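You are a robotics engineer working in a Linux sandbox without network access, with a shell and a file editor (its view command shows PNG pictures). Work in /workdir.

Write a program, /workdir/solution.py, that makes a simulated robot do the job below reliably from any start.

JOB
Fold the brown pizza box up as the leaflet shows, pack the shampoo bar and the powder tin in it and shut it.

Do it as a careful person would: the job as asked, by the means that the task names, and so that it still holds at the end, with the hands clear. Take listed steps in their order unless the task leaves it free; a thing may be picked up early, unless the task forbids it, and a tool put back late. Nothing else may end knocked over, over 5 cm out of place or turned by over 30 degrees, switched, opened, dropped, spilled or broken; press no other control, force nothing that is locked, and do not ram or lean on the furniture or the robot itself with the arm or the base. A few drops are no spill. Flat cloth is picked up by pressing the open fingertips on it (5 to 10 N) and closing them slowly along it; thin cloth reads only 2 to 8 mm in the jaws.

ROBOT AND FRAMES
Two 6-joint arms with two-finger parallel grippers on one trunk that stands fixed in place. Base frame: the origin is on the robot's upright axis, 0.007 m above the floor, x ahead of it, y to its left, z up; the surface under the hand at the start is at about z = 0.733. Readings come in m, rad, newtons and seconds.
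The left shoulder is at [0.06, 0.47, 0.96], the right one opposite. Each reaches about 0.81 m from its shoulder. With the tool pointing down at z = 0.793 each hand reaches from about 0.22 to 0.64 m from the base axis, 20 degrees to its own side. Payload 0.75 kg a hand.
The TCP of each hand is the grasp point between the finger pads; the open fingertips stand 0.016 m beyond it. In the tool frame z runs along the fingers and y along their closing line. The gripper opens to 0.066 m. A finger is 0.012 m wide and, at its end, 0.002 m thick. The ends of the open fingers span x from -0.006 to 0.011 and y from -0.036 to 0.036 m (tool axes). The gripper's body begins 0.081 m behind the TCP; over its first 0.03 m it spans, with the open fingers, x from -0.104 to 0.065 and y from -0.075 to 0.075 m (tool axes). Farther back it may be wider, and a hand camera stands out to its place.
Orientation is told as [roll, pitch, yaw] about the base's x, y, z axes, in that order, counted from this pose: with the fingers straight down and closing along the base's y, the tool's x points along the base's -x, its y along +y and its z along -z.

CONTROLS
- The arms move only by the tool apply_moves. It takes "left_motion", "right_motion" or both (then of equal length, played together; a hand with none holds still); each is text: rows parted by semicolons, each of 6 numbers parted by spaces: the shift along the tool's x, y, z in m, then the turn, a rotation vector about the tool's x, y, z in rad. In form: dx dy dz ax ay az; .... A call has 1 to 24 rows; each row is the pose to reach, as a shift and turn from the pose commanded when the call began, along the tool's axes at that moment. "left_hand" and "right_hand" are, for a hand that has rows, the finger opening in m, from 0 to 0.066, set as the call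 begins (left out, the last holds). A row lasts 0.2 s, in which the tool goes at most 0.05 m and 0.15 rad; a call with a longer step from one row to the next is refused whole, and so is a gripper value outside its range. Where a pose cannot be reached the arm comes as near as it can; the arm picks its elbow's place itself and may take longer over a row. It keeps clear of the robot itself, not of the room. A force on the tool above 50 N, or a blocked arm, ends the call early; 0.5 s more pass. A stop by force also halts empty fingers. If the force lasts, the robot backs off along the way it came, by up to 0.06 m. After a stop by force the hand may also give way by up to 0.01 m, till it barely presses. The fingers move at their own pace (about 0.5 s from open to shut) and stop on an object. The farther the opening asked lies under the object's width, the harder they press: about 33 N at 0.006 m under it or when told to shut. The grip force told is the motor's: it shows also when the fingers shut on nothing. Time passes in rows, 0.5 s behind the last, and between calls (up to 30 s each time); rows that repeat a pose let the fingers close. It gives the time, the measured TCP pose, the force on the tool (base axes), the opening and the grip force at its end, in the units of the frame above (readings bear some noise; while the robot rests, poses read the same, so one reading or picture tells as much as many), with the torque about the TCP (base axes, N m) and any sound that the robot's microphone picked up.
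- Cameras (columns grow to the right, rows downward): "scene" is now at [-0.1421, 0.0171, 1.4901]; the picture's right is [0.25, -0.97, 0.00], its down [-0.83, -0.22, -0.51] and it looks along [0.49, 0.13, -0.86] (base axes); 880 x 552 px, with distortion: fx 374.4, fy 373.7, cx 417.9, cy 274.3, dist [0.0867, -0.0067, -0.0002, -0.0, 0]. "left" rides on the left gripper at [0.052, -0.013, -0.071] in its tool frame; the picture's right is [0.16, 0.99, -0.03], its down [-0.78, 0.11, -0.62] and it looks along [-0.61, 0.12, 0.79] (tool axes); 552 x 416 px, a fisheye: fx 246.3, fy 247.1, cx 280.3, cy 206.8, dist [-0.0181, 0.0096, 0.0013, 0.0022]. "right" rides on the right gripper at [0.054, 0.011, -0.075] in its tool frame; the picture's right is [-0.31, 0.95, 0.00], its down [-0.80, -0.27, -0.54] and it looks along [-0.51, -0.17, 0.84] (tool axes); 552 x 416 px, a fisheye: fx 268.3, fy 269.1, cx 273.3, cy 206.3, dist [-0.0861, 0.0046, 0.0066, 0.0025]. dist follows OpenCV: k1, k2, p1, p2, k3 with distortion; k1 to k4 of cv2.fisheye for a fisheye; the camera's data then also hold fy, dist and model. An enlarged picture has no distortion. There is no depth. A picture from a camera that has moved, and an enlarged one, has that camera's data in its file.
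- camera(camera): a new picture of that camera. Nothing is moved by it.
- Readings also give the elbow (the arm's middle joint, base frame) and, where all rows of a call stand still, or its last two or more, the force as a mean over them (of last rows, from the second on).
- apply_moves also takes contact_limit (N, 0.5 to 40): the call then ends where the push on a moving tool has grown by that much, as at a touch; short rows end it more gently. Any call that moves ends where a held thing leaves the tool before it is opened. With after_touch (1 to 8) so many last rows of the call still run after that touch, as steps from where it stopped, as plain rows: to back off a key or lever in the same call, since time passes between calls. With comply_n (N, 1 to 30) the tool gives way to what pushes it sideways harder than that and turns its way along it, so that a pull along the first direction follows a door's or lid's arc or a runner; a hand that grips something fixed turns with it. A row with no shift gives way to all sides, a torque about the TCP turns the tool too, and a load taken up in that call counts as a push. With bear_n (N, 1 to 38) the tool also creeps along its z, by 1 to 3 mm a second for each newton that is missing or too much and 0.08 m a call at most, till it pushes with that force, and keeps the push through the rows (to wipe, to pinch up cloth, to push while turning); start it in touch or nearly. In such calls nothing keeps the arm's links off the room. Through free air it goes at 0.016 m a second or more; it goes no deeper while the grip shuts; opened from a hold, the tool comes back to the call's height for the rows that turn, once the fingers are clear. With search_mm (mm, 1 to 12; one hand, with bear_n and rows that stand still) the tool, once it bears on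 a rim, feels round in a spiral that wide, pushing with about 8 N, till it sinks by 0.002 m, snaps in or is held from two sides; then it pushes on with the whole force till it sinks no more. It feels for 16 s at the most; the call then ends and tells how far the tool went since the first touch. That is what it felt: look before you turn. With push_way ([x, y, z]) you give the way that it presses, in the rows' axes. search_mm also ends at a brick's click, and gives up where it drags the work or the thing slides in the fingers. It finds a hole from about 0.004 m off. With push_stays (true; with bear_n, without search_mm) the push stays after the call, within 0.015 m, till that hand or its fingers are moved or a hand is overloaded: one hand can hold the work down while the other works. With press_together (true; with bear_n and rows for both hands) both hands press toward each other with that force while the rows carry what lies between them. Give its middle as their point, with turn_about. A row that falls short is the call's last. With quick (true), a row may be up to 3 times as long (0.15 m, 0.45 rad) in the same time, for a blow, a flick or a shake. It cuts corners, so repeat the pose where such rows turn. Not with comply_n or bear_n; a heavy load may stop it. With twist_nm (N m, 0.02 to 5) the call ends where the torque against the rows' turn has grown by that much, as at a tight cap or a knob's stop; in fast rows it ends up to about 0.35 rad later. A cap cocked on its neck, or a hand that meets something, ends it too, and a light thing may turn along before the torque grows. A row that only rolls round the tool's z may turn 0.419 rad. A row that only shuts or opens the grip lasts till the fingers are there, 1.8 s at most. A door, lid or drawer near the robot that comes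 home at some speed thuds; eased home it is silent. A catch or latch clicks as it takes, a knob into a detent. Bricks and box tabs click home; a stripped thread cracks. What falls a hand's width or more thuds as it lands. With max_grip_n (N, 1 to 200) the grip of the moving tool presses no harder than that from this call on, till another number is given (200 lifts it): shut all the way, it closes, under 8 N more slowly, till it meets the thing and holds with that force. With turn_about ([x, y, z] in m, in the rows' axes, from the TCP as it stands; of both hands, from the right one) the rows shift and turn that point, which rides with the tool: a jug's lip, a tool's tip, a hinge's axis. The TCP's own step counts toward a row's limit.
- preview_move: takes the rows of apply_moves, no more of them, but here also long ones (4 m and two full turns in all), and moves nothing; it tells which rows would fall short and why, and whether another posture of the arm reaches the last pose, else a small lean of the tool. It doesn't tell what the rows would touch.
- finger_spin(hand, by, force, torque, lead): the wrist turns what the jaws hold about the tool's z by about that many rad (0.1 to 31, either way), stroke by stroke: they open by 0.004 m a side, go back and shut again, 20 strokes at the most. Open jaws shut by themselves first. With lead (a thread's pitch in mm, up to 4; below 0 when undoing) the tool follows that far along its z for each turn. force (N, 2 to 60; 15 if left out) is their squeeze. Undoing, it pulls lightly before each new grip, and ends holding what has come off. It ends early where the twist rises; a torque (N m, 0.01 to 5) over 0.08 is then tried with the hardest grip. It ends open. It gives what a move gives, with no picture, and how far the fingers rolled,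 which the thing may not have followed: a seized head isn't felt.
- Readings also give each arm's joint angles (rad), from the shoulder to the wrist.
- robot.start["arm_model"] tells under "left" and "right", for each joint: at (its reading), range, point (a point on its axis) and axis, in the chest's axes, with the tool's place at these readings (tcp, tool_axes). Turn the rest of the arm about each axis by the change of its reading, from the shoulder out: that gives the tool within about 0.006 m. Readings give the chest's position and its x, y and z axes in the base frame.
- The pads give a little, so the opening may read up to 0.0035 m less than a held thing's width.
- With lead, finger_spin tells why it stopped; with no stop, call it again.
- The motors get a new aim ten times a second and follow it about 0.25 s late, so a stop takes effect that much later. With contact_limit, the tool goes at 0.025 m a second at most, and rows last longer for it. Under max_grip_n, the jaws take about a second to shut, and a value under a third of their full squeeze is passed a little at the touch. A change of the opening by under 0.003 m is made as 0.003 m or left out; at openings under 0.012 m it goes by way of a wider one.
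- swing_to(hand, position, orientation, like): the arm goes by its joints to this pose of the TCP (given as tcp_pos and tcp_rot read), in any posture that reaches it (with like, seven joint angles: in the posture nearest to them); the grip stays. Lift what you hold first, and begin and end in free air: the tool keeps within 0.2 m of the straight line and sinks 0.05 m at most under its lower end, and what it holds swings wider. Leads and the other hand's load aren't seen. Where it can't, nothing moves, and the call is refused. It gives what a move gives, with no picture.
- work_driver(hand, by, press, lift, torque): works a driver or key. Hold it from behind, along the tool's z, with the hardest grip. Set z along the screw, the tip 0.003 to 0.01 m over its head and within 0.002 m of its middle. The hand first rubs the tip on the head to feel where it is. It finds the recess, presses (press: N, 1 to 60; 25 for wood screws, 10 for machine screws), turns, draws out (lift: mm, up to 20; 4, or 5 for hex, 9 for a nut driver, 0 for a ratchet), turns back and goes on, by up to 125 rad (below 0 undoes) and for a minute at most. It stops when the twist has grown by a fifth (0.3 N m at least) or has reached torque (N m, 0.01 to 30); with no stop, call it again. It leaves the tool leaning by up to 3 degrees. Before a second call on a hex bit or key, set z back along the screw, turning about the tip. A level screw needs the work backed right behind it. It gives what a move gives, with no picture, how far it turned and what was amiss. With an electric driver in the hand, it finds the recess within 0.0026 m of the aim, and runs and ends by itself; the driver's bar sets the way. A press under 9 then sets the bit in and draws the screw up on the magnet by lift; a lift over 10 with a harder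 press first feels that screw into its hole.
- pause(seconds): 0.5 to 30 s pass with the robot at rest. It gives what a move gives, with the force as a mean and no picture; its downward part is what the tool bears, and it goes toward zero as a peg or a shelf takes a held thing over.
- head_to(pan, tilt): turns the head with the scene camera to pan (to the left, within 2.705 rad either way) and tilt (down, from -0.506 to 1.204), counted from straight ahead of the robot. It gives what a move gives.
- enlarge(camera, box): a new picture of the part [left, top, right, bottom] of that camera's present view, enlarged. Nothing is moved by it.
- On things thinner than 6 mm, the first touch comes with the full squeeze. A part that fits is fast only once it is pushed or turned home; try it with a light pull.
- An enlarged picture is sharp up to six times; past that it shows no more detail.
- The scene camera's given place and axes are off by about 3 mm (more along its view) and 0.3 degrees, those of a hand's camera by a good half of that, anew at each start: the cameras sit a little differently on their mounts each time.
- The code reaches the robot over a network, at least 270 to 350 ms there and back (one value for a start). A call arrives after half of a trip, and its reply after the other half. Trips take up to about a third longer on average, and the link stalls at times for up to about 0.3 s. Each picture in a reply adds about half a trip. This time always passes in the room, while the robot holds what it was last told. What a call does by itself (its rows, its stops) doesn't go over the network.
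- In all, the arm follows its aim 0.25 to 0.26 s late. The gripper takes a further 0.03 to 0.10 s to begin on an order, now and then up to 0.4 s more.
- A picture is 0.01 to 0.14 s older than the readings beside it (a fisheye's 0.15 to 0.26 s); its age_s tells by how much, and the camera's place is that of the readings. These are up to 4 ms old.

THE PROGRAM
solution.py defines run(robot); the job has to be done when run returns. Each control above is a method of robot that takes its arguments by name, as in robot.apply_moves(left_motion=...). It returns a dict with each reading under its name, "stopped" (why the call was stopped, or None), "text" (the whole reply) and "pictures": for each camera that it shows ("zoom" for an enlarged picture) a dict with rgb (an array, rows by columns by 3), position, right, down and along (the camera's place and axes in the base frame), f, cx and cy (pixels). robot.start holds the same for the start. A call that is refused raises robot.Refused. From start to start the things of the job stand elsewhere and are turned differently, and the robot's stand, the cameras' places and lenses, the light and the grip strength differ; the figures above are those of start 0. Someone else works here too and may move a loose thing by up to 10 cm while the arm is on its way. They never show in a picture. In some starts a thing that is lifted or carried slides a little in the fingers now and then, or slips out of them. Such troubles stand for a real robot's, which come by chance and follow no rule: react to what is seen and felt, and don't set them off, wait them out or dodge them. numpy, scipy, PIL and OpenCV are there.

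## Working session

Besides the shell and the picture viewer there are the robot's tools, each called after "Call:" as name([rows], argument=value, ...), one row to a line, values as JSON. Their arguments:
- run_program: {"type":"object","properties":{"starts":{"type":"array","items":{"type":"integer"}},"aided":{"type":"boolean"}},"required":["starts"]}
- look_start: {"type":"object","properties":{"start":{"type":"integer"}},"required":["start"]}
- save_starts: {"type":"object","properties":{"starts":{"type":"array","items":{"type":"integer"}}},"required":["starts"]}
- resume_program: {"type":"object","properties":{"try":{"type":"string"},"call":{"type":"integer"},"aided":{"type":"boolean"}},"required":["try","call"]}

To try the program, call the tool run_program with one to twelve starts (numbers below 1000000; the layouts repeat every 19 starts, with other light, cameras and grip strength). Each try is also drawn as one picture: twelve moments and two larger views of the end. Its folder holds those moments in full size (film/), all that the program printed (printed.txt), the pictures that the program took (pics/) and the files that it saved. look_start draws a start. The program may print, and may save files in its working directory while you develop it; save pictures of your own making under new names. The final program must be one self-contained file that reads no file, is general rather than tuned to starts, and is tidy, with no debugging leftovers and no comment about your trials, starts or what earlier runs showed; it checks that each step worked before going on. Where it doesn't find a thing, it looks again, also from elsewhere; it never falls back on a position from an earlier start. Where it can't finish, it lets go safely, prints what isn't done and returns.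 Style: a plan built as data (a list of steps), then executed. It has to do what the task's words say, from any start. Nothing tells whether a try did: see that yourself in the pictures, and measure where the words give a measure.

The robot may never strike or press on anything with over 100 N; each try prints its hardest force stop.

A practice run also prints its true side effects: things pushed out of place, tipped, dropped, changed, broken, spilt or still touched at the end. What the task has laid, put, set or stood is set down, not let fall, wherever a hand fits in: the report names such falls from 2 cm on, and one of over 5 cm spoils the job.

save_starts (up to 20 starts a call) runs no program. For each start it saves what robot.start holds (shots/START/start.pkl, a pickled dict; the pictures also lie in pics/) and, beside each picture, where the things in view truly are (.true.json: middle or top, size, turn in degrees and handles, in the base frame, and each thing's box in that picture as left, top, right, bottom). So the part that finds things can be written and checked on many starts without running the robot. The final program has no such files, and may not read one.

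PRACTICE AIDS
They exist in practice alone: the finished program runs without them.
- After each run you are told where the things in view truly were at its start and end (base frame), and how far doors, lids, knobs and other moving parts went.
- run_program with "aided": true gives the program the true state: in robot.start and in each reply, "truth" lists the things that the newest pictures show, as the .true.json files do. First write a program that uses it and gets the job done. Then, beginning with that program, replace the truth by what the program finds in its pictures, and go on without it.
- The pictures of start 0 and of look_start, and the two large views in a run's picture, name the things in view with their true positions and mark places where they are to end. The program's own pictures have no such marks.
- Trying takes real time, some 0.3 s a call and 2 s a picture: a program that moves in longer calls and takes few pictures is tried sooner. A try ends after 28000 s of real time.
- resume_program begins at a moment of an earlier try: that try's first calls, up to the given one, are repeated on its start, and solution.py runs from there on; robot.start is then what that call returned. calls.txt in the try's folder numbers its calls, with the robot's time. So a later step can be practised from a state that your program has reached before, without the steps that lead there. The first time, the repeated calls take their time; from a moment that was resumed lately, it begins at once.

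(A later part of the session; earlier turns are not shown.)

Call:
run_program(starts=[1,2,3,4,6,7,8,11,12,13,14,15], aided=true)

```text
start 1: the program ran to its end; ended at 1151 s after 567 calls; force stops 0; side effects: none; picture: runs/068_start1/film.png
truly, at the start (base frame, m): brown pizza box middle [0.339, -0.315, 0.747], turned 152.0 degrees; shampoo bar middle [0.501, -0.033, 0.759], turned 137.0 degrees; brown pizza box inside top [0.338, -0.317, 0.749], turned 152.0 degrees; powder tin middle [0.408, -0.048, 0.759], turned 92.0 degrees; leaflet middle [0.646, -0.35, 0.879], turned -111.0 degrees; brown pizza box left side middle [0.433, -0.364, 0.747], turned to -0.0 degrees (shut 90.0, open 0.0); brown pizza box left back ear middle [0.386, -0.453, 0.747], turned to 0.0 degrees (shut 90.0, open 0.0); brown pizza box left front ear middle [0.48, -0.273, 0.747], turned to -0.0 degrees (shut 90.0, open 0.0); brown pizza box back wall middle [0.292, -0.404, 0.747], turned to -0.0 degrees (shut 90.0, open 0.0); brown pizza box front wall middle [0.386, -0.226, 0.747], turned to -0.0 degrees (shut 90.0, open 0.0); brown pizza box left lid wing middle [0.331, -0.536, 0.747], turned to 0.0 degrees (shut 90.0, open 0.0); brown pizza box wall top middle [0.399, -0.202, 0.747], turned to -0.0 degrees (shut 90.0, open 0.0); brown pizza box inner wall middle [0.411, -0.178, 0.747], turned to 0.0 degrees (shut 90.0, open 0.0); brown pizza box lid middle [0.248, -0.489, 0.747], turned to 0.0 degrees (shut 90.0, open 0.0); brown pizza box right side middle [0.246, -0.266, 0.747], turned to -0.0 degrees (shut 90.0, open 0.0); brown pizza box right back ear middle [0.199, -0.355, 0.747], turned to 0.0 degrees (shut 90.0, open 0.0)
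truly, at the end (base frame, m): brown pizza box middle [0.376, -0.229, 0.747], turned -177.0 degrees; shampoo bar middle [0.501, -0.033, 0.759], turned 137.0 degrees; brown pizza box inside top [0.376, -0.231, 0.749], turned -177.0 degrees; powder tin middle [0.408, -0.048, 0.759], turned 92.0 degrees; brown pizza box right lid wing middle [0.29, -0.433, 0.747], turned to 0.2 degrees (shut 90.0, open 0.0); brown pizza box lid flap middle [0.39, -0.516, 0.747], turned to 0.2 degrees (shut 90.0, open 0.0); brown pizza box lid middle [0.386, -0.425, 0.747], turned to 0.0 degrees (shut 90.0, open 0.0); brown pizza box right back ear middle [0.325, -0.31, 0.772], turned to 79.8 degrees (shut 90.0, open 0.0); brown pizza box back wall middle [0.381, -0.33, 0.747], turned to -0.0 degrees (shut 90.0, open 0.0); brown pizza box left lid wing middle [0.481, -0.423, 0.747], turned to 0.1 degrees (shut 90.0, open 0.0); brown pizza box left back ear middle [0.435, -0.304, 0.772], turned to 79.5 degrees (shut 90.0, open 0.0); brown pizza box right side middle [0.294, -0.233, 0.772], turned to 89.5 degrees (shut 90.0, open 0.0); brown pizza box left side middle [0.458, -0.225, 0.772], turned to 88.6 degrees (shut 90.0, open 0.0); brown pizza box wall top middle [0.372, -0.156, 0.796], turned to 74.2 degrees (shut 90.0, open 0.0); leaflet middle [0.649, -0.35, 0.879], turned -110.0 degrees; brown pizza box right front ear middle [0.32, -0.158, 0.772], turned to 89.6 degrees (shut 90.0, open 0.0)
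truly, parts that move: brown pizza box left side turns from 90 (shut) to 0 (open) degrees: -0 at the start, -0 to 136.2 on the way, 88.6 at the end; brown pizza box left back ear turns from 90 (shut) to 0 (open) degrees: 0 at the start, -4.2 to 153.5 on the way, 79.5 at the end; brown pizza box left front ear turns from 90 (shut) to 0 (open) degrees: -0 at the start, -4.3 to 151.7 on the way, 89.6 at the end; brown pizza box back wall turns from 90 (shut) to 0 (open) degrees: -0 at the start, -3.1 to 1.5 on the way, -0 at the end; brown pizza box front wall turns from 90 (shut) to 0 (open) degrees: -0 at the start, -1.9 to 90.8 on the way, 89.7 at the end; brown pizza box left lid wing turns from 90 (shut) to 0 (open) degrees: 0 at the start, -0.1 to 0.3 on the way, 0.1 at the end; brown pizza box wall top turns from 90 (shut) to 0 (open) degrees: -0 at the start, -0.1 to 98 on the way, 74.2 at the end; brown pizza box inner wall turns from 90 (shut) to 0 (open) degrees: 0 at the start, 0 to 109.9 on the way, 104.6 at the end
Trying to roll and lock the front wall: the check did not pass.
Trying to roll and lock the front wall: the check did not pass.
Trying to roll and lock the front wall: the check did not pass.
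Trying to roll and lock the front wall: the check did not pass.
Not done: roll and lock the front wall; raise the back wall; fold the near wing; crease the near wing; fold the far wing; crease the far wing; fold the flap; see that the front wall holds; pack the bar; pack the tin; crease the lid; shut the lid.

start 2: the program ran to its end; ended at 1705 s after 807 calls; force stops 0; side effects: none; picture: runs/068_start2/film.png
truly, at the start (base frame, m): brown pizza box middle [0.41, -0.067, 0.741], turned 177.0 degrees; shampoo bar middle [0.423, 0.24, 0.754], turned 81.0 degrees; brown pizza box inside top [0.41, -0.069, 0.742], turned 177.0 degrees; powder tin middle [0.528, 0.192, 0.752], turned -56.0 degrees; brown pizza box right side middle [0.304, -0.061, 0.741], turned to -0.0 degrees (shut 90.0, open 0.0); brown pizza box right back ear middle [0.299, -0.161, 0.741], turned to 0.0 degrees (shut 90.0, open 0.0); brown pizza box right front ear middle [0.31, 0.041, 0.741], turned to -0.0 degrees (shut 90.0, open 0.0); brown pizza box back wall middle [0.404, -0.168, 0.741], turned to -0.0 degrees (shut 90.0, open 0.0); brown pizza box front wall middle [0.416, 0.034, 0.741], turned to -0.0 degrees (shut 90.0, open 0.0); brown pizza box wall top middle [0.417, 0.061, 0.741], turned to -0.0 degrees (shut 90.0, open 0.0); brown pizza box inner wall middle [0.419, 0.088, 0.741], turned to 0.0 degrees (shut 90.0, open 0.0); brown pizza box left side middle [0.515, -0.073, 0.741], turned to -0.0 degrees (shut 90.0, open 0.0); brown pizza box left back ear middle [0.509, -0.173, 0.741], turned to 0.0 degrees (shut 90.0, open 0.0); brown pizza box right lid wing middle [0.303, -0.261, 0.741], turned to 0.0 degrees (shut 90.0, open 0.0); brown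 pizza box left front ear middle [0.521, 0.029, 0.741], turned to -0.0 degrees (shut 90.0, open 0.0); brown pizza box lid middle [0.399, -0.263, 0.741], turned to 0.0 degrees (shut 90.0, open 0.0)
truly, at the end (base frame, m): brown pizza box middle [0.363, -0.025, 0.741], turned -178.0 degrees; brown pizza box inside top [0.363, -0.027, 0.742], turned -178.0 degrees; powder tin middle [0.399, -0.05, 0.752], turned -53.0 degrees; laundry tub middle [0.564, 0.444, 0.783], turned -90.0 degrees; checked towel middle [0.588, 0.465, 0.766], its own corners [[0.5, 0.453, 0.744], [0.562, 0.376, 0.755], [0.713, 0.522, 0.809], [0.506, 0.431, 0.802]], 18% lying open; teal t-shirt middle [0.558, -0.74, 0.775], its own corners (two of the hem, then the upper outer ends) [[0.571, -0.822, 0.745], [0.554, -0.753, 0.745], [0.661, -0.693, 0.744], [0.483, -0.797, 0.744]], the middle of its top edge [0.583, -0.663, 0.749], 19% lying open; goods tray middle [0.478, 0.223, 0.745], turned -106.0 degrees; laundry tub middle [0.567, -0.748, 0.783], turned -90.0 degrees
truly, parts that move: brown pizza box right side turns from 90 (shut) to 0 (open) degrees: -0 at the start, -0 to 136 on the way, 89.8 at the end; brown pizza box right back ear turns from 90 (shut) to 0 (open) degrees: 0 at the start, -4.7 to 153.8 on the way, 89.4 at the end; brown pizza box right front ear turns from 90 (shut) to 0 (open) degrees: -0 at the start, -4.7 to 150.4 on the way, 89.6 at the end; brown pizza box back wall turns from 90 (shut) to 0 (open) degrees: -0 at the start, -1.2 to 90.5 on the way, 87.5 at the end; brown pizza box front wall turns from 90 (shut) to 0 (open) degrees: -0 at the start, -1.2 to 90.7 on the way, 89.5 at the end; brown pizza box wall top turns from 90 (shut) to 0 (open) degrees: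 -0 at the start, -0 to 97.2 on the way, 95 at the end; brown pizza box inner wall turns from 90 (shut) to 0 (open) degrees: 0 at the start, 0 to 106.7 on the way, 85.4 at the end; brown pizza box left side turns from 90 (shut) to 0 (open) degrees: -0 at the start, -0 to 134.8 on the way, 89.8 at the end
Trying to crease the far side: the check did not pass.
Trying to crease the near wing: the check did not pass.
Trying to crease the near wing: the check did not pass.
Trying to crease the near wing: the check did not pass.
Trying to shut the lid: the check did not pass.
Trying to shut the lid: the check did not pass.
Trying to shut the lid: the check did not pass.
Not done: shut the lid.

start 3: the program ran to its end; ended at 1684 s after 802 calls; force stops 0; side effects: none; picture: runs/068_start3/film.png
truly, at the start (base frame, m): brown pizza box middle [0.338, -0.251, 0.735], turned 169.0 degrees; shampoo bar middle [0.469, 0.029, 0.747], turned -21.0 degrees; brown pizza box inside top [0.338, -0.253, 0.736], turned 169.0 degrees; powder tin middle [0.381, -0.008, 0.746], turned -105.0 degrees; leaflet middle [0.622, -0.367, 0.866], turned -82.0 degrees; brown pizza box left side middle [0.442, -0.272, 0.735], turned to -0.0 degrees (shut 90.0, open 0.0); brown pizza box left back ear middle [0.423, -0.37, 0.735], turned to 0.0 degrees (shut 90.0, open 0.0); brown pizza box back wall middle [0.319, -0.35, 0.735], turned to -0.0 degrees (shut 90.0, open 0.0); brown pizza box left front ear middle [0.462, -0.171, 0.735], turned to -0.0 degrees (shut 90.0, open 0.0); brown pizza box left lid wing middle [0.394, -0.465, 0.735], turned to 0.0 degrees (shut 90.0, open 0.0); brown pizza box lid middle [0.301, -0.444, 0.735], turned to 0.0 degrees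 (shut 90.0, open 0.0); brown pizza box front wall middle [0.358, -0.152, 0.735], turned to -0.0 degrees (shut 90.0, open 0.0); brown pizza box wall top middle [0.363, -0.126, 0.735], turned to -0.0 degrees (shut 90.0, open 0.0); brown pizza box inner wall middle [0.368, -0.099, 0.735], turned to 0.0 degrees (shut 90.0, open 0.0); brown pizza box right side middle [0.235, -0.231, 0.735], turned to -0.0 degrees (shut 90.0, open 0.0); brown pizza box right back ear middle [0.216, -0.329, 0.735], turned to 0.0 degrees (shut 90.0, open 0.0)
truly, at the end (base frame, m): brown pizza box middle [0.374, -0.18, 0.735], turned -177.0 degrees; shampoo bar middle [0.469, 0.029, 0.747], turned -21.0 degrees; brown pizza box inside top [0.374, -0.182, 0.736], turned -177.0 degrees; powder tin middle [0.381, -0.008, 0.746], turned -105.0 degrees; brown pizza box lid flap middle [0.388, -0.429, 0.839], turned to 59.4 degrees (shut 90.0, open 0.0); brown pizza box right lid wing middle [0.305, -0.362, 0.806], turned to 83.3 degrees (shut 90.0, open 0.0); brown pizza box lid middle [0.384, -0.363, 0.788], turned to -1.3 degrees (shut 90.0, open 0.0); brown pizza box left lid wing middle [0.461, -0.354, 0.806], turned to 89.6 degrees (shut 90.0, open 0.0); brown pizza box right back ear middle [0.324, -0.259, 0.759], turned to 83.9 degrees (shut 90.0, open 0.0); brown pizza box back wall middle [0.379, -0.278, 0.746], turned to 27.2 degrees (shut 90.0, open 0.0); brown pizza box left back ear middle [0.433, -0.253, 0.759], turned to 83.9 degrees (shut 90.0, open 0.0); brown pizza box right side middle [0.293, -0.184, 0.759], turned to 89.8 degrees (shut 90.0, open 0.0); leaflet middle [0.637, -0.364, 0.866], turned -82.0 degrees; checked towel middle [0.585, 0.288, 0.763], its own corners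 [[0.5, 0.272, 0.738], [0.553, 0.192, 0.755], [0.714, 0.371, 0.819], [0.537, 0.242, 0.776]], 17% lying open; laundry tub middle [0.561, 0.265, 0.774], turned -91.0 degrees; brown pizza box left side middle [0.456, -0.175, 0.759], turned to 89.8 degrees (shut 90.0, open 0.0)
truly, parts that move: brown pizza box left side turns from 90 (shut) to 0 (open) degrees: -0 at the start, -0 to 139.2 on the way, 89.8 at the end; brown pizza box left back ear turns from 90 (shut) to 0 (open) degrees: 0 at the start, -9 to 154.6 on the way, 83.9 at the end; brown pizza box back wall turns from 90 (shut) to 0 (open) degrees: -0 at the start, -1.1 to 86 on the way, 27.2 at the end; brown pizza box left front ear turns from 90 (shut) to 0 (open) degrees: -0 at the start, -9 to 152.7 on the way, 89.6 at the end; brown pizza box left lid wing turns from 90 (shut) to 0 (open) degrees: 0 at the start, 0 to 170.3 on the way, 89.6 at the end; brown pizza box lid turns from 90 (shut) to 0 (open) degrees: 0 at the start, -1.7 to 9.9 on the way, -1.3 at the end; brown pizza box front wall turns from 90 (shut) to 0 (open) degrees: -0 at the start, -1.6 to 90.8 on the way, 89.4 at the end; brown pizza box wall top turns from 90 (shut) to 0 (open) degrees: -0 at the start, -0.1 to 97.1 on the way, 94.9 at the end
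Trying to see that the front wall holds: the check did not pass.
Trying to roll and lock the front wall: the check did not pass.
Trying to roll and lock the front wall: the check did not pass.
Trying to roll and lock the front wall: the check did not pass.
Trying to roll and lock the front wall: the check did not pass.
Not done: roll and lock the front wall; raise the back wall; fold the near wing; crease the near wing; fold the far wing; crease the far wing; fold the flap; see that the front wall holds; pack the bar; pack the tin; crease the lid; shut the lid.

start 4: the program ran to its end; ended at 1677 s after 806 calls; force stops 0; side effects: none; picture: runs/068_start4/film.png
truly, at the start (base frame, m): brown pizza box middle [0.344, -0.149, 0.746], turned 175.0 degrees; shampoo bar middle [0.433, 0.139, 0.759], turned 73.0 degrees; brown pizza box inside top [0.344, -0.151, 0.748], turned 175.0 degrees; powder tin middle [0.422, 0.228, 0.759], turned 35.0 degrees; brown pizza box right side middle [0.239, -0.14, 0.746], turned to -0.0 degrees (shut 90.0, open 0.0); brown pizza box front wall middle [0.353, -0.049, 0.746], turned to -0.0 degrees (shut 90.0, open 0.0); brown pizza box inner wall middle [0.358, 0.005, 0.746], turned to 0.0 degrees (shut 90.0, open 0.0); brown pizza box back wall middle [0.335, -0.25, 0.746], turned to -0.0 degrees (shut 90.0, open 0.0); brown pizza box right front ear middle [0.248, -0.038, 0.746], turned to -0.0 degrees (shut 90.0, open 0.0); brown pizza box wall top middle [0.356, -0.022, 0.746], turned to -0.0 degrees (shut 90.0, open 0.0); brown pizza box left side middle [0.449, -0.159, 0.746], turned to -0.0 degrees (shut 90.0, open 0.0); brown pizza box right back ear middle [0.23, -0.24, 0.746], turned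 to 0.0 degrees (shut 90.0, open 0.0); brown pizza box left front ear middle [0.458, -0.057, 0.746], turned to -0.0 degrees (shut 90.0, open 0.0); brown pizza box left back ear middle [0.44, -0.259, 0.746], turned to 0.0 degrees (shut 90.0, open 0.0); goods tray middle [0.444, 0.186, 0.751], turned 0.0 degrees; brown pizza box lid middle [0.326, -0.345, 0.746], turned to 0.0 degrees (shut 90.0, open 0.0)
truly, at the end (base frame, m): brown pizza box middle [0.379, -0.175, 0.746], turned -176.0 degrees; shampoo bar middle [0.433, 0.139, 0.759], turned 73.0 degrees; brown pizza box inside top [0.38, -0.176, 0.748], turned -176.0 degrees; powder tin middle [0.422, 0.228, 0.759], turned 35.0 degrees; brown pizza box lid flap middle [0.395, -0.424, 0.849], turned to 59.4 degrees (shut 90.0, open 0.0); brown pizza box right lid wing middle [0.311, -0.359, 0.815], turned to 82.0 degrees (shut 90.0, open 0.0); brown pizza box lid middle [0.391, -0.359, 0.798], turned to 2.5 degrees (shut 90.0, open 0.0); brown pizza box left lid wing middle [0.467, -0.349, 0.815], turned to 91.1 degrees (shut 90.0, open 0.0); brown pizza box right back ear middle [0.329, -0.255, 0.771], turned to 82.2 degrees (shut 90.0, open 0.0); brown pizza box back wall middle [0.386, -0.273, 0.756], turned to 23.8 degrees (shut 90.0, open 0.0); brown pizza box left back ear middle [0.439, -0.248, 0.771], turned to 82.0 degrees (shut 90.0, open 0.0); brown pizza box right side middle [0.298, -0.18, 0.771], turned to 89.4 degrees (shut 90.0, open 0.0); laundry tub middle [0.637, 0.403, 0.786], turned -91.0 degrees; checked towel middle [0.653, 0.427, 0.777], its own corners [[0.564, 0.415, 0.75], [0.619, 0.329, 0.759], [0.772, 0.508, 0.829], [0.578, 0.393, 0.815]], 18% lying open; brown pizza box left side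 middle [0.461, -0.17, 0.771], turned to 89.3 degrees (shut 90.0, open 0.0); goods tray middle [0.444, 0.186, 0.751], turned 0.0 degrees
truly, parts that move: brown pizza box right side turns from 90 (shut) to 0 (open) degrees: -0 at the start, -0 to 136.5 on the way, 89.4 at the end; brown pizza box front wall turns from 90 (shut) to 0 (open) degrees: -0 at the start, -2.6 to 90.7 on the way, 89.4 at the end; brown pizza box inner wall turns from 90 (shut) to 0 (open) degrees: 0 at the start, 0 to 108.2 on the way, 87.8 at the end; brown pizza box back wall turns from 90 (shut) to 0 (open) degrees: -0 at the start, -1.1 to 87.2 on the way, 23.8 at the end; brown pizza box right front ear turns from 90 (shut) to 0 (open) degrees: -0 at the start, -3.7 to 148.1 on the way, 89.6 at the end; brown pizza box wall top turns from 90 (shut) to 0 (open) degrees: -0 at the start, -0 to 97 on the way, 91.3 at the end; brown pizza box left side turns from 90 (shut) to 0 (open) degrees: -0 at the start, -0 to 135.5 on the way, 89.3 at the end; brown pizza box right back ear turns from 90 (shut) to 0 (open) degrees: 0 at the start, -3.7 to 153.6 on the way, 82.2 at the end
Trying to crease the far side: the check did not pass.
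Trying to see that the front wall holds: the check did not pass.
Trying to roll and lock the front wall: the check did not pass.
Trying to roll and lock the front wall: the check did not pass.
Trying to roll and lock the front wall: the check did not pass.
Trying to roll and lock the front wall: the check did not pass.
Not done: roll and lock the front wall; raise the back wall; fold the near wing; crease the near wing; fold the far wing; crease the far wing; fold the flap; see that the front wall holds; pack the bar; pack the tin; crease the lid; shut the lid.

start 6: the program ran to its end; ended at 1150 s after 571 calls; force stops 0; side effects: none; picture: runs/068_start6/film.png
truly, at the start (base frame, m): brown pizza box middle [0.471, -0.109, 0.74], turned 178.0 degrees; shampoo bar middle [0.306, 0.166, 0.753], turned 76.0 degrees; brown pizza box inside top [0.471, -0.111, 0.742], turned 178.0 degrees; powder tin middle [0.29, 0.252, 0.753], turned -161.0 degrees; goods tray middle [0.312, 0.216, 0.745], turned 10.0 degrees; brown pizza box right side middle [0.366, -0.105, 0.74], turned to -0.0 degrees (shut 90.0, open 0.0); brown pizza box inner wall middle [0.477, 0.046, 0.74], turned to 0.0 degrees (shut 90.0, open 0.0); brown pizza box right back ear middle [0.362, -0.205, 0.74], turned to 0.0 degrees (shut 90.0, open 0.0); laundry tub middle [0.526, 0.444, 0.783], turned -75.0 degrees; brown pizza box right front ear middle [0.37, -0.003, 0.74], turned to -0.0 degrees (shut 90.0, open 0.0); brown pizza box wall top middle [0.476, 0.019, 0.74], turned to -0.0 degrees (shut 90.0, open 0.0); checked towel middle [0.545, 0.469, 0.767], its own corners [[0.47, 0.434, 0.744], [0.537, 0.375, 0.759], [0.641, 0.568, 0.809], [0.504, 0.409, 0.788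]], 18% lying open; brown pizza box back wall middle [0.468, -0.21, 0.74], turned to -0.0 degrees (shut 90.0, open 0.0); brown pizza box front wall middle [0.475, -0.009, 0.74], turned to -0.0 degrees (shut 90.0, open 0.0); brown pizza box right lid wing middle [0.369, -0.305, 0.74], turned to 0.0 degrees (shut 90.0, open 0.0); brown pizza box lid middle [0.464, -0.305, 0.74], turned to 0.0 degrees (shut 90.0, open 0.0)
truly, at the end (base frame, m): brown pizza box middle [0.374, -0.177, 0.741], turned -176.0 degrees; shampoo bar middle [0.306, 0.166, 0.753], turned 76.0 degrees; brown pizza box inside top [0.374, -0.179, 0.742], turned -176.0 degrees; powder tin middle [0.29, 0.252, 0.753], turned -161.0 degrees; brown pizza box lid flap middle [0.394, -0.464, 0.741], turned to 0.2 degrees (shut 90.0, open 0.0); brown pizza box right lid wing middle [0.293, -0.383, 0.741], turned to 1.4 degrees (shut 90.0, open 0.0); brown pizza box lid middle [0.387, -0.373, 0.74], turned to 0.0 degrees (shut 90.0, open 0.0); laundry tub middle [0.526, 0.444, 0.783], turned -75.0 degrees; brown pizza box right back ear middle [0.324, -0.259, 0.765], turned to 80.0 degrees (shut 90.0, open 0.0); checked towel middle [0.545, 0.469, 0.767], its own corners [[0.47, 0.434, 0.744], [0.537, 0.375, 0.759], [0.641, 0.568, 0.809], [0.504, 0.409, 0.788]], 18% lying open; brown pizza box left lid wing middle [0.483, -0.369, 0.741], turned to 0.1 degrees (shut 90.0, open 0.0); brown pizza box back wall middle [0.381, -0.278, 0.741], turned to -0.0 degrees (shut 90.0, open 0.0); brown pizza box left back ear middle [0.435, -0.251, 0.765], turned to 80.0 degrees (shut 90.0, open 0.0); goods tray middle [0.312, 0.216, 0.745], turned 10.0 degrees; brown pizza box right side middle [0.292, -0.183,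 0.765], turned to 88.3 degrees (shut 90.0, open 0.0); brown pizza box left side middle [0.456, -0.171, 0.765], turned to 88.4 degrees (shut 90.0, open 0.0)
truly, parts that move: brown pizza box right side turns from 90 (shut) to 0 (open) degrees: -0 at the start, -0 to 144.7 on the way, 88.3 at the end; brown pizza box inner wall turns from 90 (shut) to 0 (open) degrees: 0 at the start, 0 to 107.8 on the way, 103.8 at the end; brown pizza box right back ear turns from 90 (shut) to 0 (open) degrees: 0 at the start, -20.1 to 154.3 on the way, 80 at the end; brown pizza box right front ear turns from 90 (shut) to 0 (open) degrees: -0 at the start, -20.1 to 149.3 on the way, 89.9 at the end; brown pizza box wall top turns from 90 (shut) to 0 (open) degrees: -0 at the start, -0.1 to 98.8 on the way, 75 at the end; brown pizza box back wall turns from 90 (shut) to 0 (open) degrees: -0 at the start, -2.4 to 4.5 on the way, -0 at the end; brown pizza box front wall turns from 90 (shut) to 0 (open) degrees: -0 at the start, -2.6 to 90.7 on the way, 89.6 at the end; brown pizza box right lid wing turns from 90 (shut) to 0 (open) degrees: 0 at the start, 0 to 1.4 on the way, 1.4 at the end
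Trying to roll and lock the front wall: the check did not pass.
Trying to roll and lock the front wall: the check did not pass.
Trying to roll and lock the front wall: the check did not pass.
Trying to roll and lock the front wall: the check did not pass.
Not done: roll and lock the front wall; raise the back wall; fold the near wing; crease the near wing; fold the far wing; crease the far wing; fold the flap; see that the front wall holds; pack the bar; pack the tin; crease the lid; shut the lid.

start 7: the program ran to its end; ended at 965 s after 472 calls; force stops 0; side effects: trial box flap is still touched; picture: runs/068_start7/film.png
truly, at the start (base frame, m): brown pizza box middle [0.335, -0.117, 0.737], turned -166.0 degrees; shampoo bar middle [0.417, 0.14, 0.749], turned 120.0 degrees; brown pizza box inside top [0.335, -0.118, 0.739], turned -166.0 degrees; powder tin middle [0.512, 0.115, 0.749], turned 125.0 degrees; brown pizza box inner wall middle [0.299, 0.034, 0.737], turned to 0.0 degrees (shut 90.0, open 0.0); brown pizza box wall top middle [0.305, 0.008, 0.737], turned to -0.0 degrees (shut 90.0, open 0.0); goods tray middle [0.464, 0.139, 0.742], turned -92.0 degrees; brown pizza box left front ear middle [0.414, 0.008, 0.737], turned to -0.0 degrees (shut 90.0, open 0.0); brown pizza box front wall middle [0.311, -0.019, 0.737], turned to -0.0 degrees (shut 90.0, open 0.0); brown pizza box right side middle [0.232, -0.141, 0.737], turned to -0.0 degrees (shut 90.0, open 0.0); brown pizza box back wall middle [0.359, -0.215, 0.737], turned to -0.0 degrees (shut 90.0, open 0.0); brown pizza box left side middle [0.438, -0.092, 0.737], turned to -0.0 degrees (shut 90.0, open 0.0); brown pizza box right back ear middle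 [0.256, -0.239, 0.737], turned to 0.0 degrees (shut 90.0, open 0.0); brown pizza box right front ear middle [0.208, -0.042, 0.737], turned to -0.0 degrees (shut 90.0, open 0.0); brown pizza box left back ear middle [0.461, -0.189, 0.737], turned to 0.0 degrees (shut 90.0, open 0.0); brown pizza box lid middle [0.381, -0.307, 0.737], turned to 0.0 degrees (shut 90.0, open 0.0)
truly, at the end (base frame, m): brown pizza box middle [0.345, -0.163, 0.741], turned 155.0 degrees; shampoo bar middle [0.417, 0.14, 0.749], turned 120.0 degrees; brown pizza box inside top [0.345, -0.165, 0.743], turned 155.0 degrees; powder tin middle [0.512, 0.115, 0.749], turned 125.0 degrees; brown pizza box lid flap middle [0.223, -0.42, 0.769], turned to 0.2 degrees (shut 90.0, open 0.0); brown pizza box left lid wing middle [0.346, -0.383, 0.757], turned to 0.5 degrees (shut 90.0, open 0.0); brown pizza box lid middle [0.262, -0.339, 0.756], turned to -2.8 degrees (shut 90.0, open 0.0); brown pizza box right lid wing middle [0.174, -0.3, 0.757], turned to 1.1 degrees (shut 90.0, open 0.0); brown pizza box left back ear middle [0.361, -0.258, 0.761], turned to 80.2 degrees (shut 90.0, open 0.0); brown pizza box back wall middle [0.302, -0.254, 0.742], turned to 13.8 degrees (shut 90.0, open 0.0); brown pizza box right back ear middle [0.262, -0.211, 0.761], turned to 80.2 degrees (shut 90.0, open 0.0); brown pizza box left side middle [0.419, -0.199, 0.765], turned to 89.2 degrees (shut 90.0, open 0.0); leaflet middle [0.612, -0.31, 0.868], turned -106.0 degrees; teal t-shirt middle [0.438, -0.838, 0.771], its own corners (two of the hem, then the upper outer ends) [[0.439, -0.921, 0.742], [0.432, -0.85, 0.741], [0.547, -0.807, 0.741], [0.355, -0.883, 0.741]], the middle of its top edge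 [0.474, -0.765, 0.745], 19% lying open; laundry tub middle [0.624, 0.332, 0.778], turned -99.0 degrees
truly, parts that move: brown pizza box inner wall turns from 90 (shut) to 0 (open) degrees: 0 at the start, 0 to 106.5 on the way, 92.2 at the end; brown pizza box wall top turns from 90 (shut) to 0 (open) degrees: -0 at the start, -0 to 98.8 on the way, 87 at the end; brown pizza box left front ear turns from 90 (shut) to 0 (open) degrees: -0 at the start, -12 to 154.3 on the way, 89.6 at the end; brown pizza box front wall turns from 90 (shut) to 0 (open) degrees: -0 at the start, -2.2 to 90.8 on the way, 89.4 at the end; brown pizza box right side turns from 90 (shut) to 0 (open) degrees: -0 at the start, -0 to 146.1 on the way, 89.2 at the end; brown pizza box back wall turns from 90 (shut) to 0 (open) degrees: -0 at the start, -1.1 to 90.6 on the way, 13.8 at the end; brown pizza box left side turns from 90 (shut) to 0 (open) degrees: -0 at the start, -0 to 140.5 on the way, 89.2 at the end; brown pizza box right back ear turns from 90 (shut) to 0 (open) degrees: 0 at the start, -25.8 to 153.9 on the way, 80.2 at the end
Trying to raise the back wall: the check did not pass.
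Trying to raise the back wall: the check did not pass.
Trying to raise the back wall: the check did not pass.
Trying to raise the back wall: the check did not pass.
Not done: raise the back wall; fold the near wing; crease the near wing; fold the far wing; crease the far wing; fold the flap; see that the front wall holds; pack the bar; pack the tin; crease the lid; shut the lid.

start 8: the program ran to its end; ended at 1136 s after 555 calls; force stops 0; side effects: none; picture: runs/068_start8/film.png
truly, at the start (base frame, m): brown pizza box middle [0.43, -0.122, 0.743], turned -145.0 degrees; shampoo bar middle [0.397, 0.113, 0.755], turned -121.0 degrees; brown pizza box inside top [0.431, -0.124, 0.744], turned -145.0 degrees; powder tin middle [0.334, 0.134, 0.756], turned -135.0 degrees; brown pizza box right side middle [0.343, -0.182, 0.743], turned to 0.0 degrees (shut 90.0, open 0.0); brown pizza box right back ear middle [0.4, -0.264, 0.743], turned to 0.0 degrees (shut 90.0, open 0.0); goods tray middle [0.376, 0.123, 0.747], turned 89.0 degrees; brown pizza box back wall middle [0.487, -0.205, 0.743], turned to -0.0 degrees (shut 90.0, open 0.0); brown pizza box right front ear middle [0.285, -0.098, 0.743], turned to -0.0 degrees (shut 90.0, open 0.0); brown pizza box inner wall middle [0.342, 0.006, 0.743], turned to -0.0 degrees (shut 90.0, open 0.0); brown pizza box front wall middle [0.373, -0.039, 0.743], turned to -0.0 degrees (shut 90.0, open 0.0); brown pizza box wall top middle [0.357, -0.017, 0.743], turned to -0.0 degrees (shut 90.0, open 0.0); brown pizza box right lid wing middle [0.465, -0.34, 0.743], turned to 0.0 degrees (shut 90.0, open 0.0); brown pizza box left front ear middle [0.459, 0.022, 0.743], turned to 0.0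 degrees (shut 90.0, open 0.0); brown pizza box lid middle [0.541, -0.284, 0.743], turned to 0.0 degrees (shut 90.0, open 0.0); brown pizza box left side middle [0.517, -0.062, 0.743], turned to 0.0 degrees (shut 90.0, open 0.0)
truly, at the end (base frame, m): brown pizza box middle [0.382, -0.19, 0.743], turned -161.0 degrees; shampoo bar middle [0.397, 0.113, 0.755], turned -121.0 degrees; brown pizza box inside top [0.382, -0.192, 0.744], turned -161.0 degrees; powder tin middle [0.334, 0.134, 0.756], turned -135.0 degrees; checked towel middle [0.399, 0.451, 0.768], its own corners [[0.342, 0.397, 0.746], [0.433, 0.359, 0.755], [0.458, 0.583, 0.775], [0.364, 0.387, 0.809]], 18% lying open; laundry tub middle [0.396, 0.422, 0.783], turned -58.0 degrees; brown pizza box right lid wing middle [0.356, -0.41, 0.743], turned to -0.0 degrees (shut 90.0, open 0.0); brown pizza box lid flap middle [0.475, -0.462, 0.743], turned to 0.0 degrees (shut 90.0, open 0.0); brown pizza box right back ear middle [0.351, -0.283, 0.77], turned to 80.3 degrees (shut 90.0, open 0.0); brown pizza box lid middle [0.445, -0.376, 0.743], turned to 0.0 degrees (shut 90.0, open 0.0); brown pizza box back wall middle [0.414, -0.286, 0.743], turned to -0.0 degrees (shut 90.0, open 0.0); brown pizza box right side middle [0.301, -0.218, 0.767], turned to 81.1 degrees (shut 90.0, open 0.0); brown pizza box left back ear middle [0.465, -0.244, 0.772], turned to 80.2 degrees (shut 90.0, open 0.0); brown pizza box left lid wing middle [0.536, -0.348, 0.743], turned to 0.1 degrees (shut 90.0, open 0.0)
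truly, parts that move: brown pizza box right side turns from 90 (shut) to 0 (open) degrees: 0 at the start, 0 to 139.4 on the way, 81.1 at the end; brown pizza box right back ear turns from 90 (shut) to 0 (open) degrees: 0 at the start, -13.9 to 154.3 on the way, 80.3 at the end; brown pizza box back wall turns from 90 (shut) to 0 (open) degrees: -0 at the start, -0.9 to 0.6 on the way, -0 at the end; brown pizza box right front ear turns from 90 (shut) to 0 (open) degrees: -0 at the start, -13.9 to 148.8 on the way, 80 at the end; brown pizza box inner wall turns from 90 (shut) to 0 (open) degrees: -0 at the start, -0 to 13 on the way, 1.5 at the end; brown pizza box front wall turns from 90 (shut) to 0 (open) degrees: -0 at the start, -3.6 to 90.8 on the way, 50.3 at the end; brown pizza box wall top turns from 90 (shut) to 0 (open) degrees: -0 at the start, -0.1 to 96.6 on the way, 56.6 at the end; brown pizza box right lid wing turns from 90 (shut) to 0 (open) degrees: 0 at the start, 0 to 0 on the way, -0 at the end
Trying to roll and lock the front wall: the work is out of reach of the right hand.
Trying to roll and lock the front wall: the work is out of reach of the right hand.
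Trying to roll and lock the front wall: the work is out of reach of the right hand.
Trying to roll and lock the front wall: the work is out of reach of the right hand.
Not done: roll and lock the front wall; raise the back wall; fold the near wing; crease the near wing; fold the far wing; crease the far wing; fold the flap; see that the front wall holds; pack the bar; pack the tin; crease the lid; shut the lid.

start 11: the program ran to its end; ended at 990 s after 509 calls; force stops 0; side effects: none; picture: runs/068_start11/film.png
truly, at the start (base frame, m): brown pizza box middle [0.347, -0.2, 0.75], turned -172.0 degrees; shampoo bar middle [0.338, 0.121, 0.763], turned -148.0 degrees; brown pizza box inside top [0.347, -0.202, 0.752], turned -172.0 degrees; powder tin middle [0.41, 0.182, 0.763], turned 169.0 degrees; brown pizza box back wall middle [0.361, -0.3, 0.75], turned to -0.0 degrees (shut 90.0, open 0.0); brown pizza box left side middle [0.452, -0.185, 0.75], turned to -0.0 degrees (shut 90.0, open 0.0); brown pizza box right side middle [0.242, -0.215, 0.75], turned to -0.0 degrees (shut 90.0, open 0.0); brown pizza box left back ear middle [0.465, -0.285, 0.75], turned to 0.0 degrees (shut 90.0, open 0.0); brown pizza box right back ear middle [0.257, -0.314, 0.75], turned to 0.0 degrees (shut 90.0, open 0.0); brown pizza box front wall middle [0.333, -0.1, 0.75], turned to -0.0 degrees (shut 90.0, open 0.0); brown pizza box inner wall middle [0.325, -0.046, 0.75], turned to 0.0 degrees (shut 90.0, open 0.0); brown pizza box wall top middle [0.329, -0.073, 0.75], turned to -0.0 degrees (shut 90.0, open 0.0); brown pizza box lid middle [0.374, -0.394, 0.75], turned to 0.0 degrees (shut 90.0, open 0.0); brown pizza box left front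 ear middle [0.437, -0.084, 0.75], turned to -0.0 degrees (shut 90.0, open 0.0); brown pizza box right front ear middle [0.228, -0.113, 0.75], turned to -0.0 degrees (shut 90.0, open 0.0); goods tray middle [0.375, 0.136, 0.754], turned -56.0 degrees
truly, at the end (base frame, m): brown pizza box middle [0.207, -0.2, 0.75], turned 168.0 degrees; shampoo bar middle [0.338, 0.121, 0.763], turned -148.0 degrees; brown pizza box inside top [0.207, -0.202, 0.752], turned 168.0 degrees; powder tin middle [0.41, 0.182, 0.763], turned 169.0 degrees; brown pizza box left lid wing middle [0.259, -0.415, 0.751], turned to 0.3 degrees (shut 90.0, open 0.0); brown pizza box lid flap middle [0.148, -0.481, 0.751], turned to 0.3 degrees (shut 90.0, open 0.0); brown pizza box lid middle [0.167, -0.392, 0.75], turned to -0.0 degrees (shut 90.0, open 0.0); brown pizza box left back ear middle [0.29, -0.32, 0.75], turned to 0.0 degrees (shut 90.0, open 0.0); brown pizza box back wall middle [0.186, -0.299, 0.75], turned to 0.0 degrees (shut 90.0, open 0.0); laundry tub middle [0.544, 0.37, 0.795], turned -86.0 degrees; checked towel middle [0.565, 0.395, 0.776], its own corners [[0.47, 0.371, 0.754], [0.548, 0.296, 0.762], [0.689, 0.479, 0.786], [0.507, 0.347, 0.811]], 20% lying open; brown pizza box right lid wing middle [0.073, -0.376, 0.75], turned to 0.1 degrees (shut 90.0, open 0.0); brown pizza box left side middle [0.31, -0.222, 0.75], turned to 0.0 degrees (shut 90.0, open 0.0); brown pizza box right back ear middle [0.083, -0.277, 0.75], turned to 0.1 degrees (shut 90.0, open 0.0)
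truly, parts that move: brown pizza box back wall turns from 90 (shut) to 0 (open) degrees: -0 at the start, -1 to 0.1 on the way, 0 at the end; brown pizza box left side turns from 90 (shut) to 0 (open) degrees: -0 at the start, -0 to 1.6 on the way, 0 at the end; brown pizza box right side turns from 90 (shut) to 0 (open) degrees: -0 at the start, -0 to 0.1 on the way, 0.1 at the end; brown pizza box left back ear turns from 90 (shut) to 0 (open) degrees: 0 at the start, 0 to 0.1 on the way, 0 at the end; brown pizza box right back ear turns from 90 (shut) to 0 (open) degrees: 0 at the start, 0 to 0.1 on the way, 0.1 at the end; brown pizza box front wall turns from 90 (shut) to 0 (open) degrees: -0 at the start, -0 to 0.4 on the way, 0 at the end; brown pizza box inner wall turns from 90 (shut) to 0 (open) degrees: 0 at the start, -0.1 to 0.2 on the way, 0.1 at the end; brown pizza box wall top turns from 90 (shut) to 0 (open) degrees: -0 at the start, -0.1 to 0.2 on the way, 0.1 at the end
Trying to raise the far side: it does not come off the table.
Trying to raise the far side: it does not come off the table.
Trying to raise the far side: it does not come off the table.
Trying to raise the far side: right hand out of reach, approached as far as the arm can: row 23 (row 23: the arm would meet the robot's body; short by 0.003 m and 0.07 rad).
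Not done: raise the far side; crease the far side; raise the near side; crease the near side; fold the far front ear in; fold the far back ear in; fold the near front ear in; fold the near back ear in; raise the front wall; roll and lock the front wall; raise the back wall; fold the near wing; crease the near wing; fold the far wing; crease the far wing; fold the flap; see that the front wall holds; pack the bar; pack the tin; crease the lid; shut the lid.

start 12: the program ran to its end; ended at 2357 s after 1081 calls; force stops 0; side effects: none; picture: runs/068_start12/film.png
truly, at the start (base frame, m): brown pizza box middle [0.406, -0.24, 0.737], turned 165.0 degrees; shampoo bar middle [0.451, 0.083, 0.749], turned -129.0 degrees; brown pizza box inside top [0.406, -0.242, 0.739], turned 165.0 degrees; powder tin middle [0.372, 0.098, 0.751], turned 11.0 degrees; goods tray middle [0.41, 0.085, 0.742], turned 104.0 degrees; brown pizza box right front ear middle [0.332, -0.113, 0.737], turned to -0.0 degrees (shut 90.0, open 0.0); brown pizza box inner wall middle [0.448, -0.091, 0.737], turned to 0.0 degrees (shut 90.0, open 0.0); brown pizza box wall top middle [0.441, -0.117, 0.737], turned to -0.0 degrees (shut 90.0, open 0.0); brown pizza box front wall middle [0.433, -0.143, 0.737], turned to -0.0 degrees (shut 90.0, open 0.0); brown pizza box right side middle [0.305, -0.212, 0.737], turned to -0.0 degrees (shut 90.0, open 0.0); brown pizza box back wall middle [0.38, -0.337, 0.737], turned to -0.0 degrees (shut 90.0, open 0.0); brown pizza box right back ear middle [0.278, -0.309, 0.737], turned to 0.0 degrees (shut 90.0, open 0.0); brown pizza box left side middle [0.508, -0.268, 0.737], turned to -0.0 degrees (shut 90.0, open 0.0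); brown pizza box left back ear middle [0.482, -0.365, 0.737], turned to 0.0 degrees (shut 90.0, open 0.0); brown pizza box lid middle [0.354, -0.429, 0.737], turned to 0.0 degrees (shut 90.0, open 0.0); brown pizza box right lid wing middle [0.262, -0.407, 0.737], turned to 0.0 degrees (shut 90.0, open 0.0)
truly, at the end (base frame, m): brown pizza box middle [0.374, -0.195, 0.737], turned -180.0 degrees; shampoo bar middle [0.45, 0.085, 0.749], turned -130.0 degrees; brown pizza box inside top [0.374, -0.197, 0.739], turned -180.0 degrees; powder tin middle [0.372, 0.102, 0.751], turned 10.0 degrees; brown pizza box lid flap middle [0.375, -0.448, 0.835], turned to 60.2 degrees (shut 90.0, open 0.0); brown pizza box right lid wing middle [0.296, -0.377, 0.805], turned to 84.8 degrees (shut 90.0, open 0.0); brown pizza box lid middle [0.375, -0.381, 0.787], turned to -1.5 degrees (shut 90.0, open 0.0); brown pizza box left lid wing middle [0.452, -0.376, 0.805], turned to 90.2 degrees (shut 90.0, open 0.0); brown pizza box right back ear middle [0.317, -0.273, 0.764], turned to 80.6 degrees (shut 90.0, open 0.0); brown pizza box back wall middle [0.374, -0.294, 0.748], turned to 25.2 degrees (shut 90.0, open 0.0); brown pizza box left back ear middle [0.432, -0.273, 0.764], turned to 80.8 degrees (shut 90.0, open 0.0); brown pizza box right side middle [0.29, -0.196, 0.762], turned to 84.1 degrees (shut 90.0, open 0.0); checked towel middle [0.577, 0.333, 0.769], its own corners [[0.487, 0.31, 0.741], [0.562, 0.235, 0.749], [0.685, 0.429, 0.819], [0.535, 0.28, 0.788]], 19% lying open; laundry tub middle [0.559, 0.308, 0.782], turned -88.0 degrees; brown pizza box left side middle [0.458, -0.195, 0.762], turned to 83.7 degrees (shut 90.0, open 0.0)
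truly, parts that move: brown pizza box right front ear turns from 90 (shut) to 0 (open) degrees: -0 at the start, -22.1 to 150.1 on the way, 82.8 at the end; brown pizza box inner wall turns from 90 (shut) to 0 (open) degrees: 0 at the start, 0 to 119.9 on the way, 61.4 at the end; brown pizza box wall top turns from 90 (shut) to 0 (open) degrees: -0 at the start, -0 to 98.1 on the way, 51.1 at the end; brown pizza box front wall turns from 90 (shut) to 0 (open) degrees: -0 at the start, -2.8 to 91 on the way, 52 at the end; brown pizza box right side turns from 90 (shut) to 0 (open) degrees: -0 at the start, -0 to 144.7 on the way, 84.1 at the end; brown pizza box back wall turns from 90 (shut) to 0 (open) degrees: -0 at the start, -1 to 89.8 on the way, 25.2 at the end; brown pizza box right back ear turns from 90 (shut) to 0 (open) degrees: 0 at the start, -22.1 to 154.3 on the way, 80.6 at the end; brown pizza box left side turns from 90 (shut) to 0 (open) degrees: -0 at the start, -0 to 140 on the way, 83.7 at the end
Trying to crease the near wing: the check did not pass.
Trying to crease the near wing: the wing is not between the fingers.
Trying to fold the flap: the card is not between the fingers.
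Trying to see that the front wall holds: the check did not pass.
Trying to roll and lock the front wall: the check did not pass.
Trying to roll and lock the front wall: the check did not pass.
Trying to roll and lock the front wall: the check did not pass.
Trying to see that the front wall holds: the check did not pass.
Trying to roll and lock the front wall: the check did not pass.
Trying to roll and lock the front wall: the check did not pass.
Trying to roll and lock the front wall: the check did not pass.
Trying to roll and lock the front wall: the check did not pass.
Not done: roll and lock the front wall; raise the back wall; fold the near wing; crease the near wing; fold the far wing; crease the far wing; fold the flap; see that the front wall holds; pack the bar; pack the tin; crease the lid; shut the lid.

start 13: the program ran to its end; ended at 1178 s after 584 calls; force stops 0; side effects: none; picture: runs/068_start13/film.png
truly, at the start (base frame, m): brown pizza box middle [0.384, -0.126, 0.735], turned 172.0 degrees; shampoo bar middle [0.375, 0.154, 0.748], turned -99.0 degrees; brown pizza box inside top [0.384, -0.127, 0.736], turned 172.0 degrees; powder tin middle [0.428, 0.234, 0.746], turned -122.0 degrees; brown pizza box right side middle [0.279, -0.111, 0.735], turned to -0.0 degrees (shut 90.0, open 0.0); brown pizza box right front ear middle [0.293, -0.01, 0.735], turned to -0.0 degrees (shut 90.0, open 0.0); brown pizza box front wall middle [0.398, -0.026, 0.735], turned to -0.0 degrees (shut 90.0, open 0.0); brown pizza box wall top middle [0.401, 0.001, 0.735], turned to -0.0 degrees (shut 90.0, open 0.0); brown pizza box right back ear middle [0.266, -0.211, 0.735], turned to 0.0 degrees (shut 90.0, open 0.0); brown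 pizza box inner wall middle [0.405, 0.028, 0.735], turned to 0.0 degrees (shut 90.0, open 0.0); goods tray middle [0.401, 0.205, 0.739], turned -6.0 degrees; brown pizza box back wall middle [0.37, -0.226, 0.735], turned to -0.0 degrees (shut 90.0, open 0.0); brown pizza box left side middle [0.489, -0.14, 0.735], turned to -0.0 degrees (shut 90.0, open 0.0); brown pizza box left front ear middle [0.502, -0.039, 0.735], turned to -0.0 degrees (shut 90.0, open 0.0); brown pizza box right lid wing middle [0.263, -0.31, 0.735], turned to 0.0 degrees (shut 90.0, open 0.0); brown pizza box left back ear middle [0.475, -0.239, 0.735], turned to 0.0 degrees (shut 90.0, open 0.0)
truly, at the end (base frame, m): brown pizza box middle [0.374, -0.179, 0.735], turned -176.0 degrees; shampoo bar middle [0.375, 0.154, 0.748], turned -99.0 degrees; brown pizza box inside top [0.374, -0.181, 0.736], turned -176.0 degrees; powder tin middle [0.428, 0.234, 0.746], turned -122.0 degrees; brown pizza box lid flap middle [0.392, -0.466, 0.735], turned to 0.3 degrees (shut 90.0, open 0.0); brown pizza box right lid wing middle [0.292, -0.384, 0.735], turned to 0.1 degrees (shut 90.0, open 0.0); brown pizza box lid middle [0.387, -0.375, 0.735], turned to 0.0 degrees (shut 90.0, open 0.0); brown pizza box right back ear middle [0.324, -0.26, 0.759], turned to 79.9 degrees (shut 90.0, open 0.0); brown pizza box left lid wing middle [0.482, -0.372, 0.735], turned to 0.3 degrees (shut 90.0, open 0.0); brown pizza box back wall middle [0.38, -0.279, 0.735], turned to -0.0 degrees (shut 90.0, open 0.0); brown pizza box left back ear middle [0.434, -0.253, 0.759], turned to 80.1 degrees (shut 90.0, open 0.0); brown pizza box right side middle [0.293, -0.184, 0.759], turned to 89.7 degrees (shut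 90.0, open 0.0); goods tray middle [0.401, 0.205, 0.739], turned -6.0 degrees
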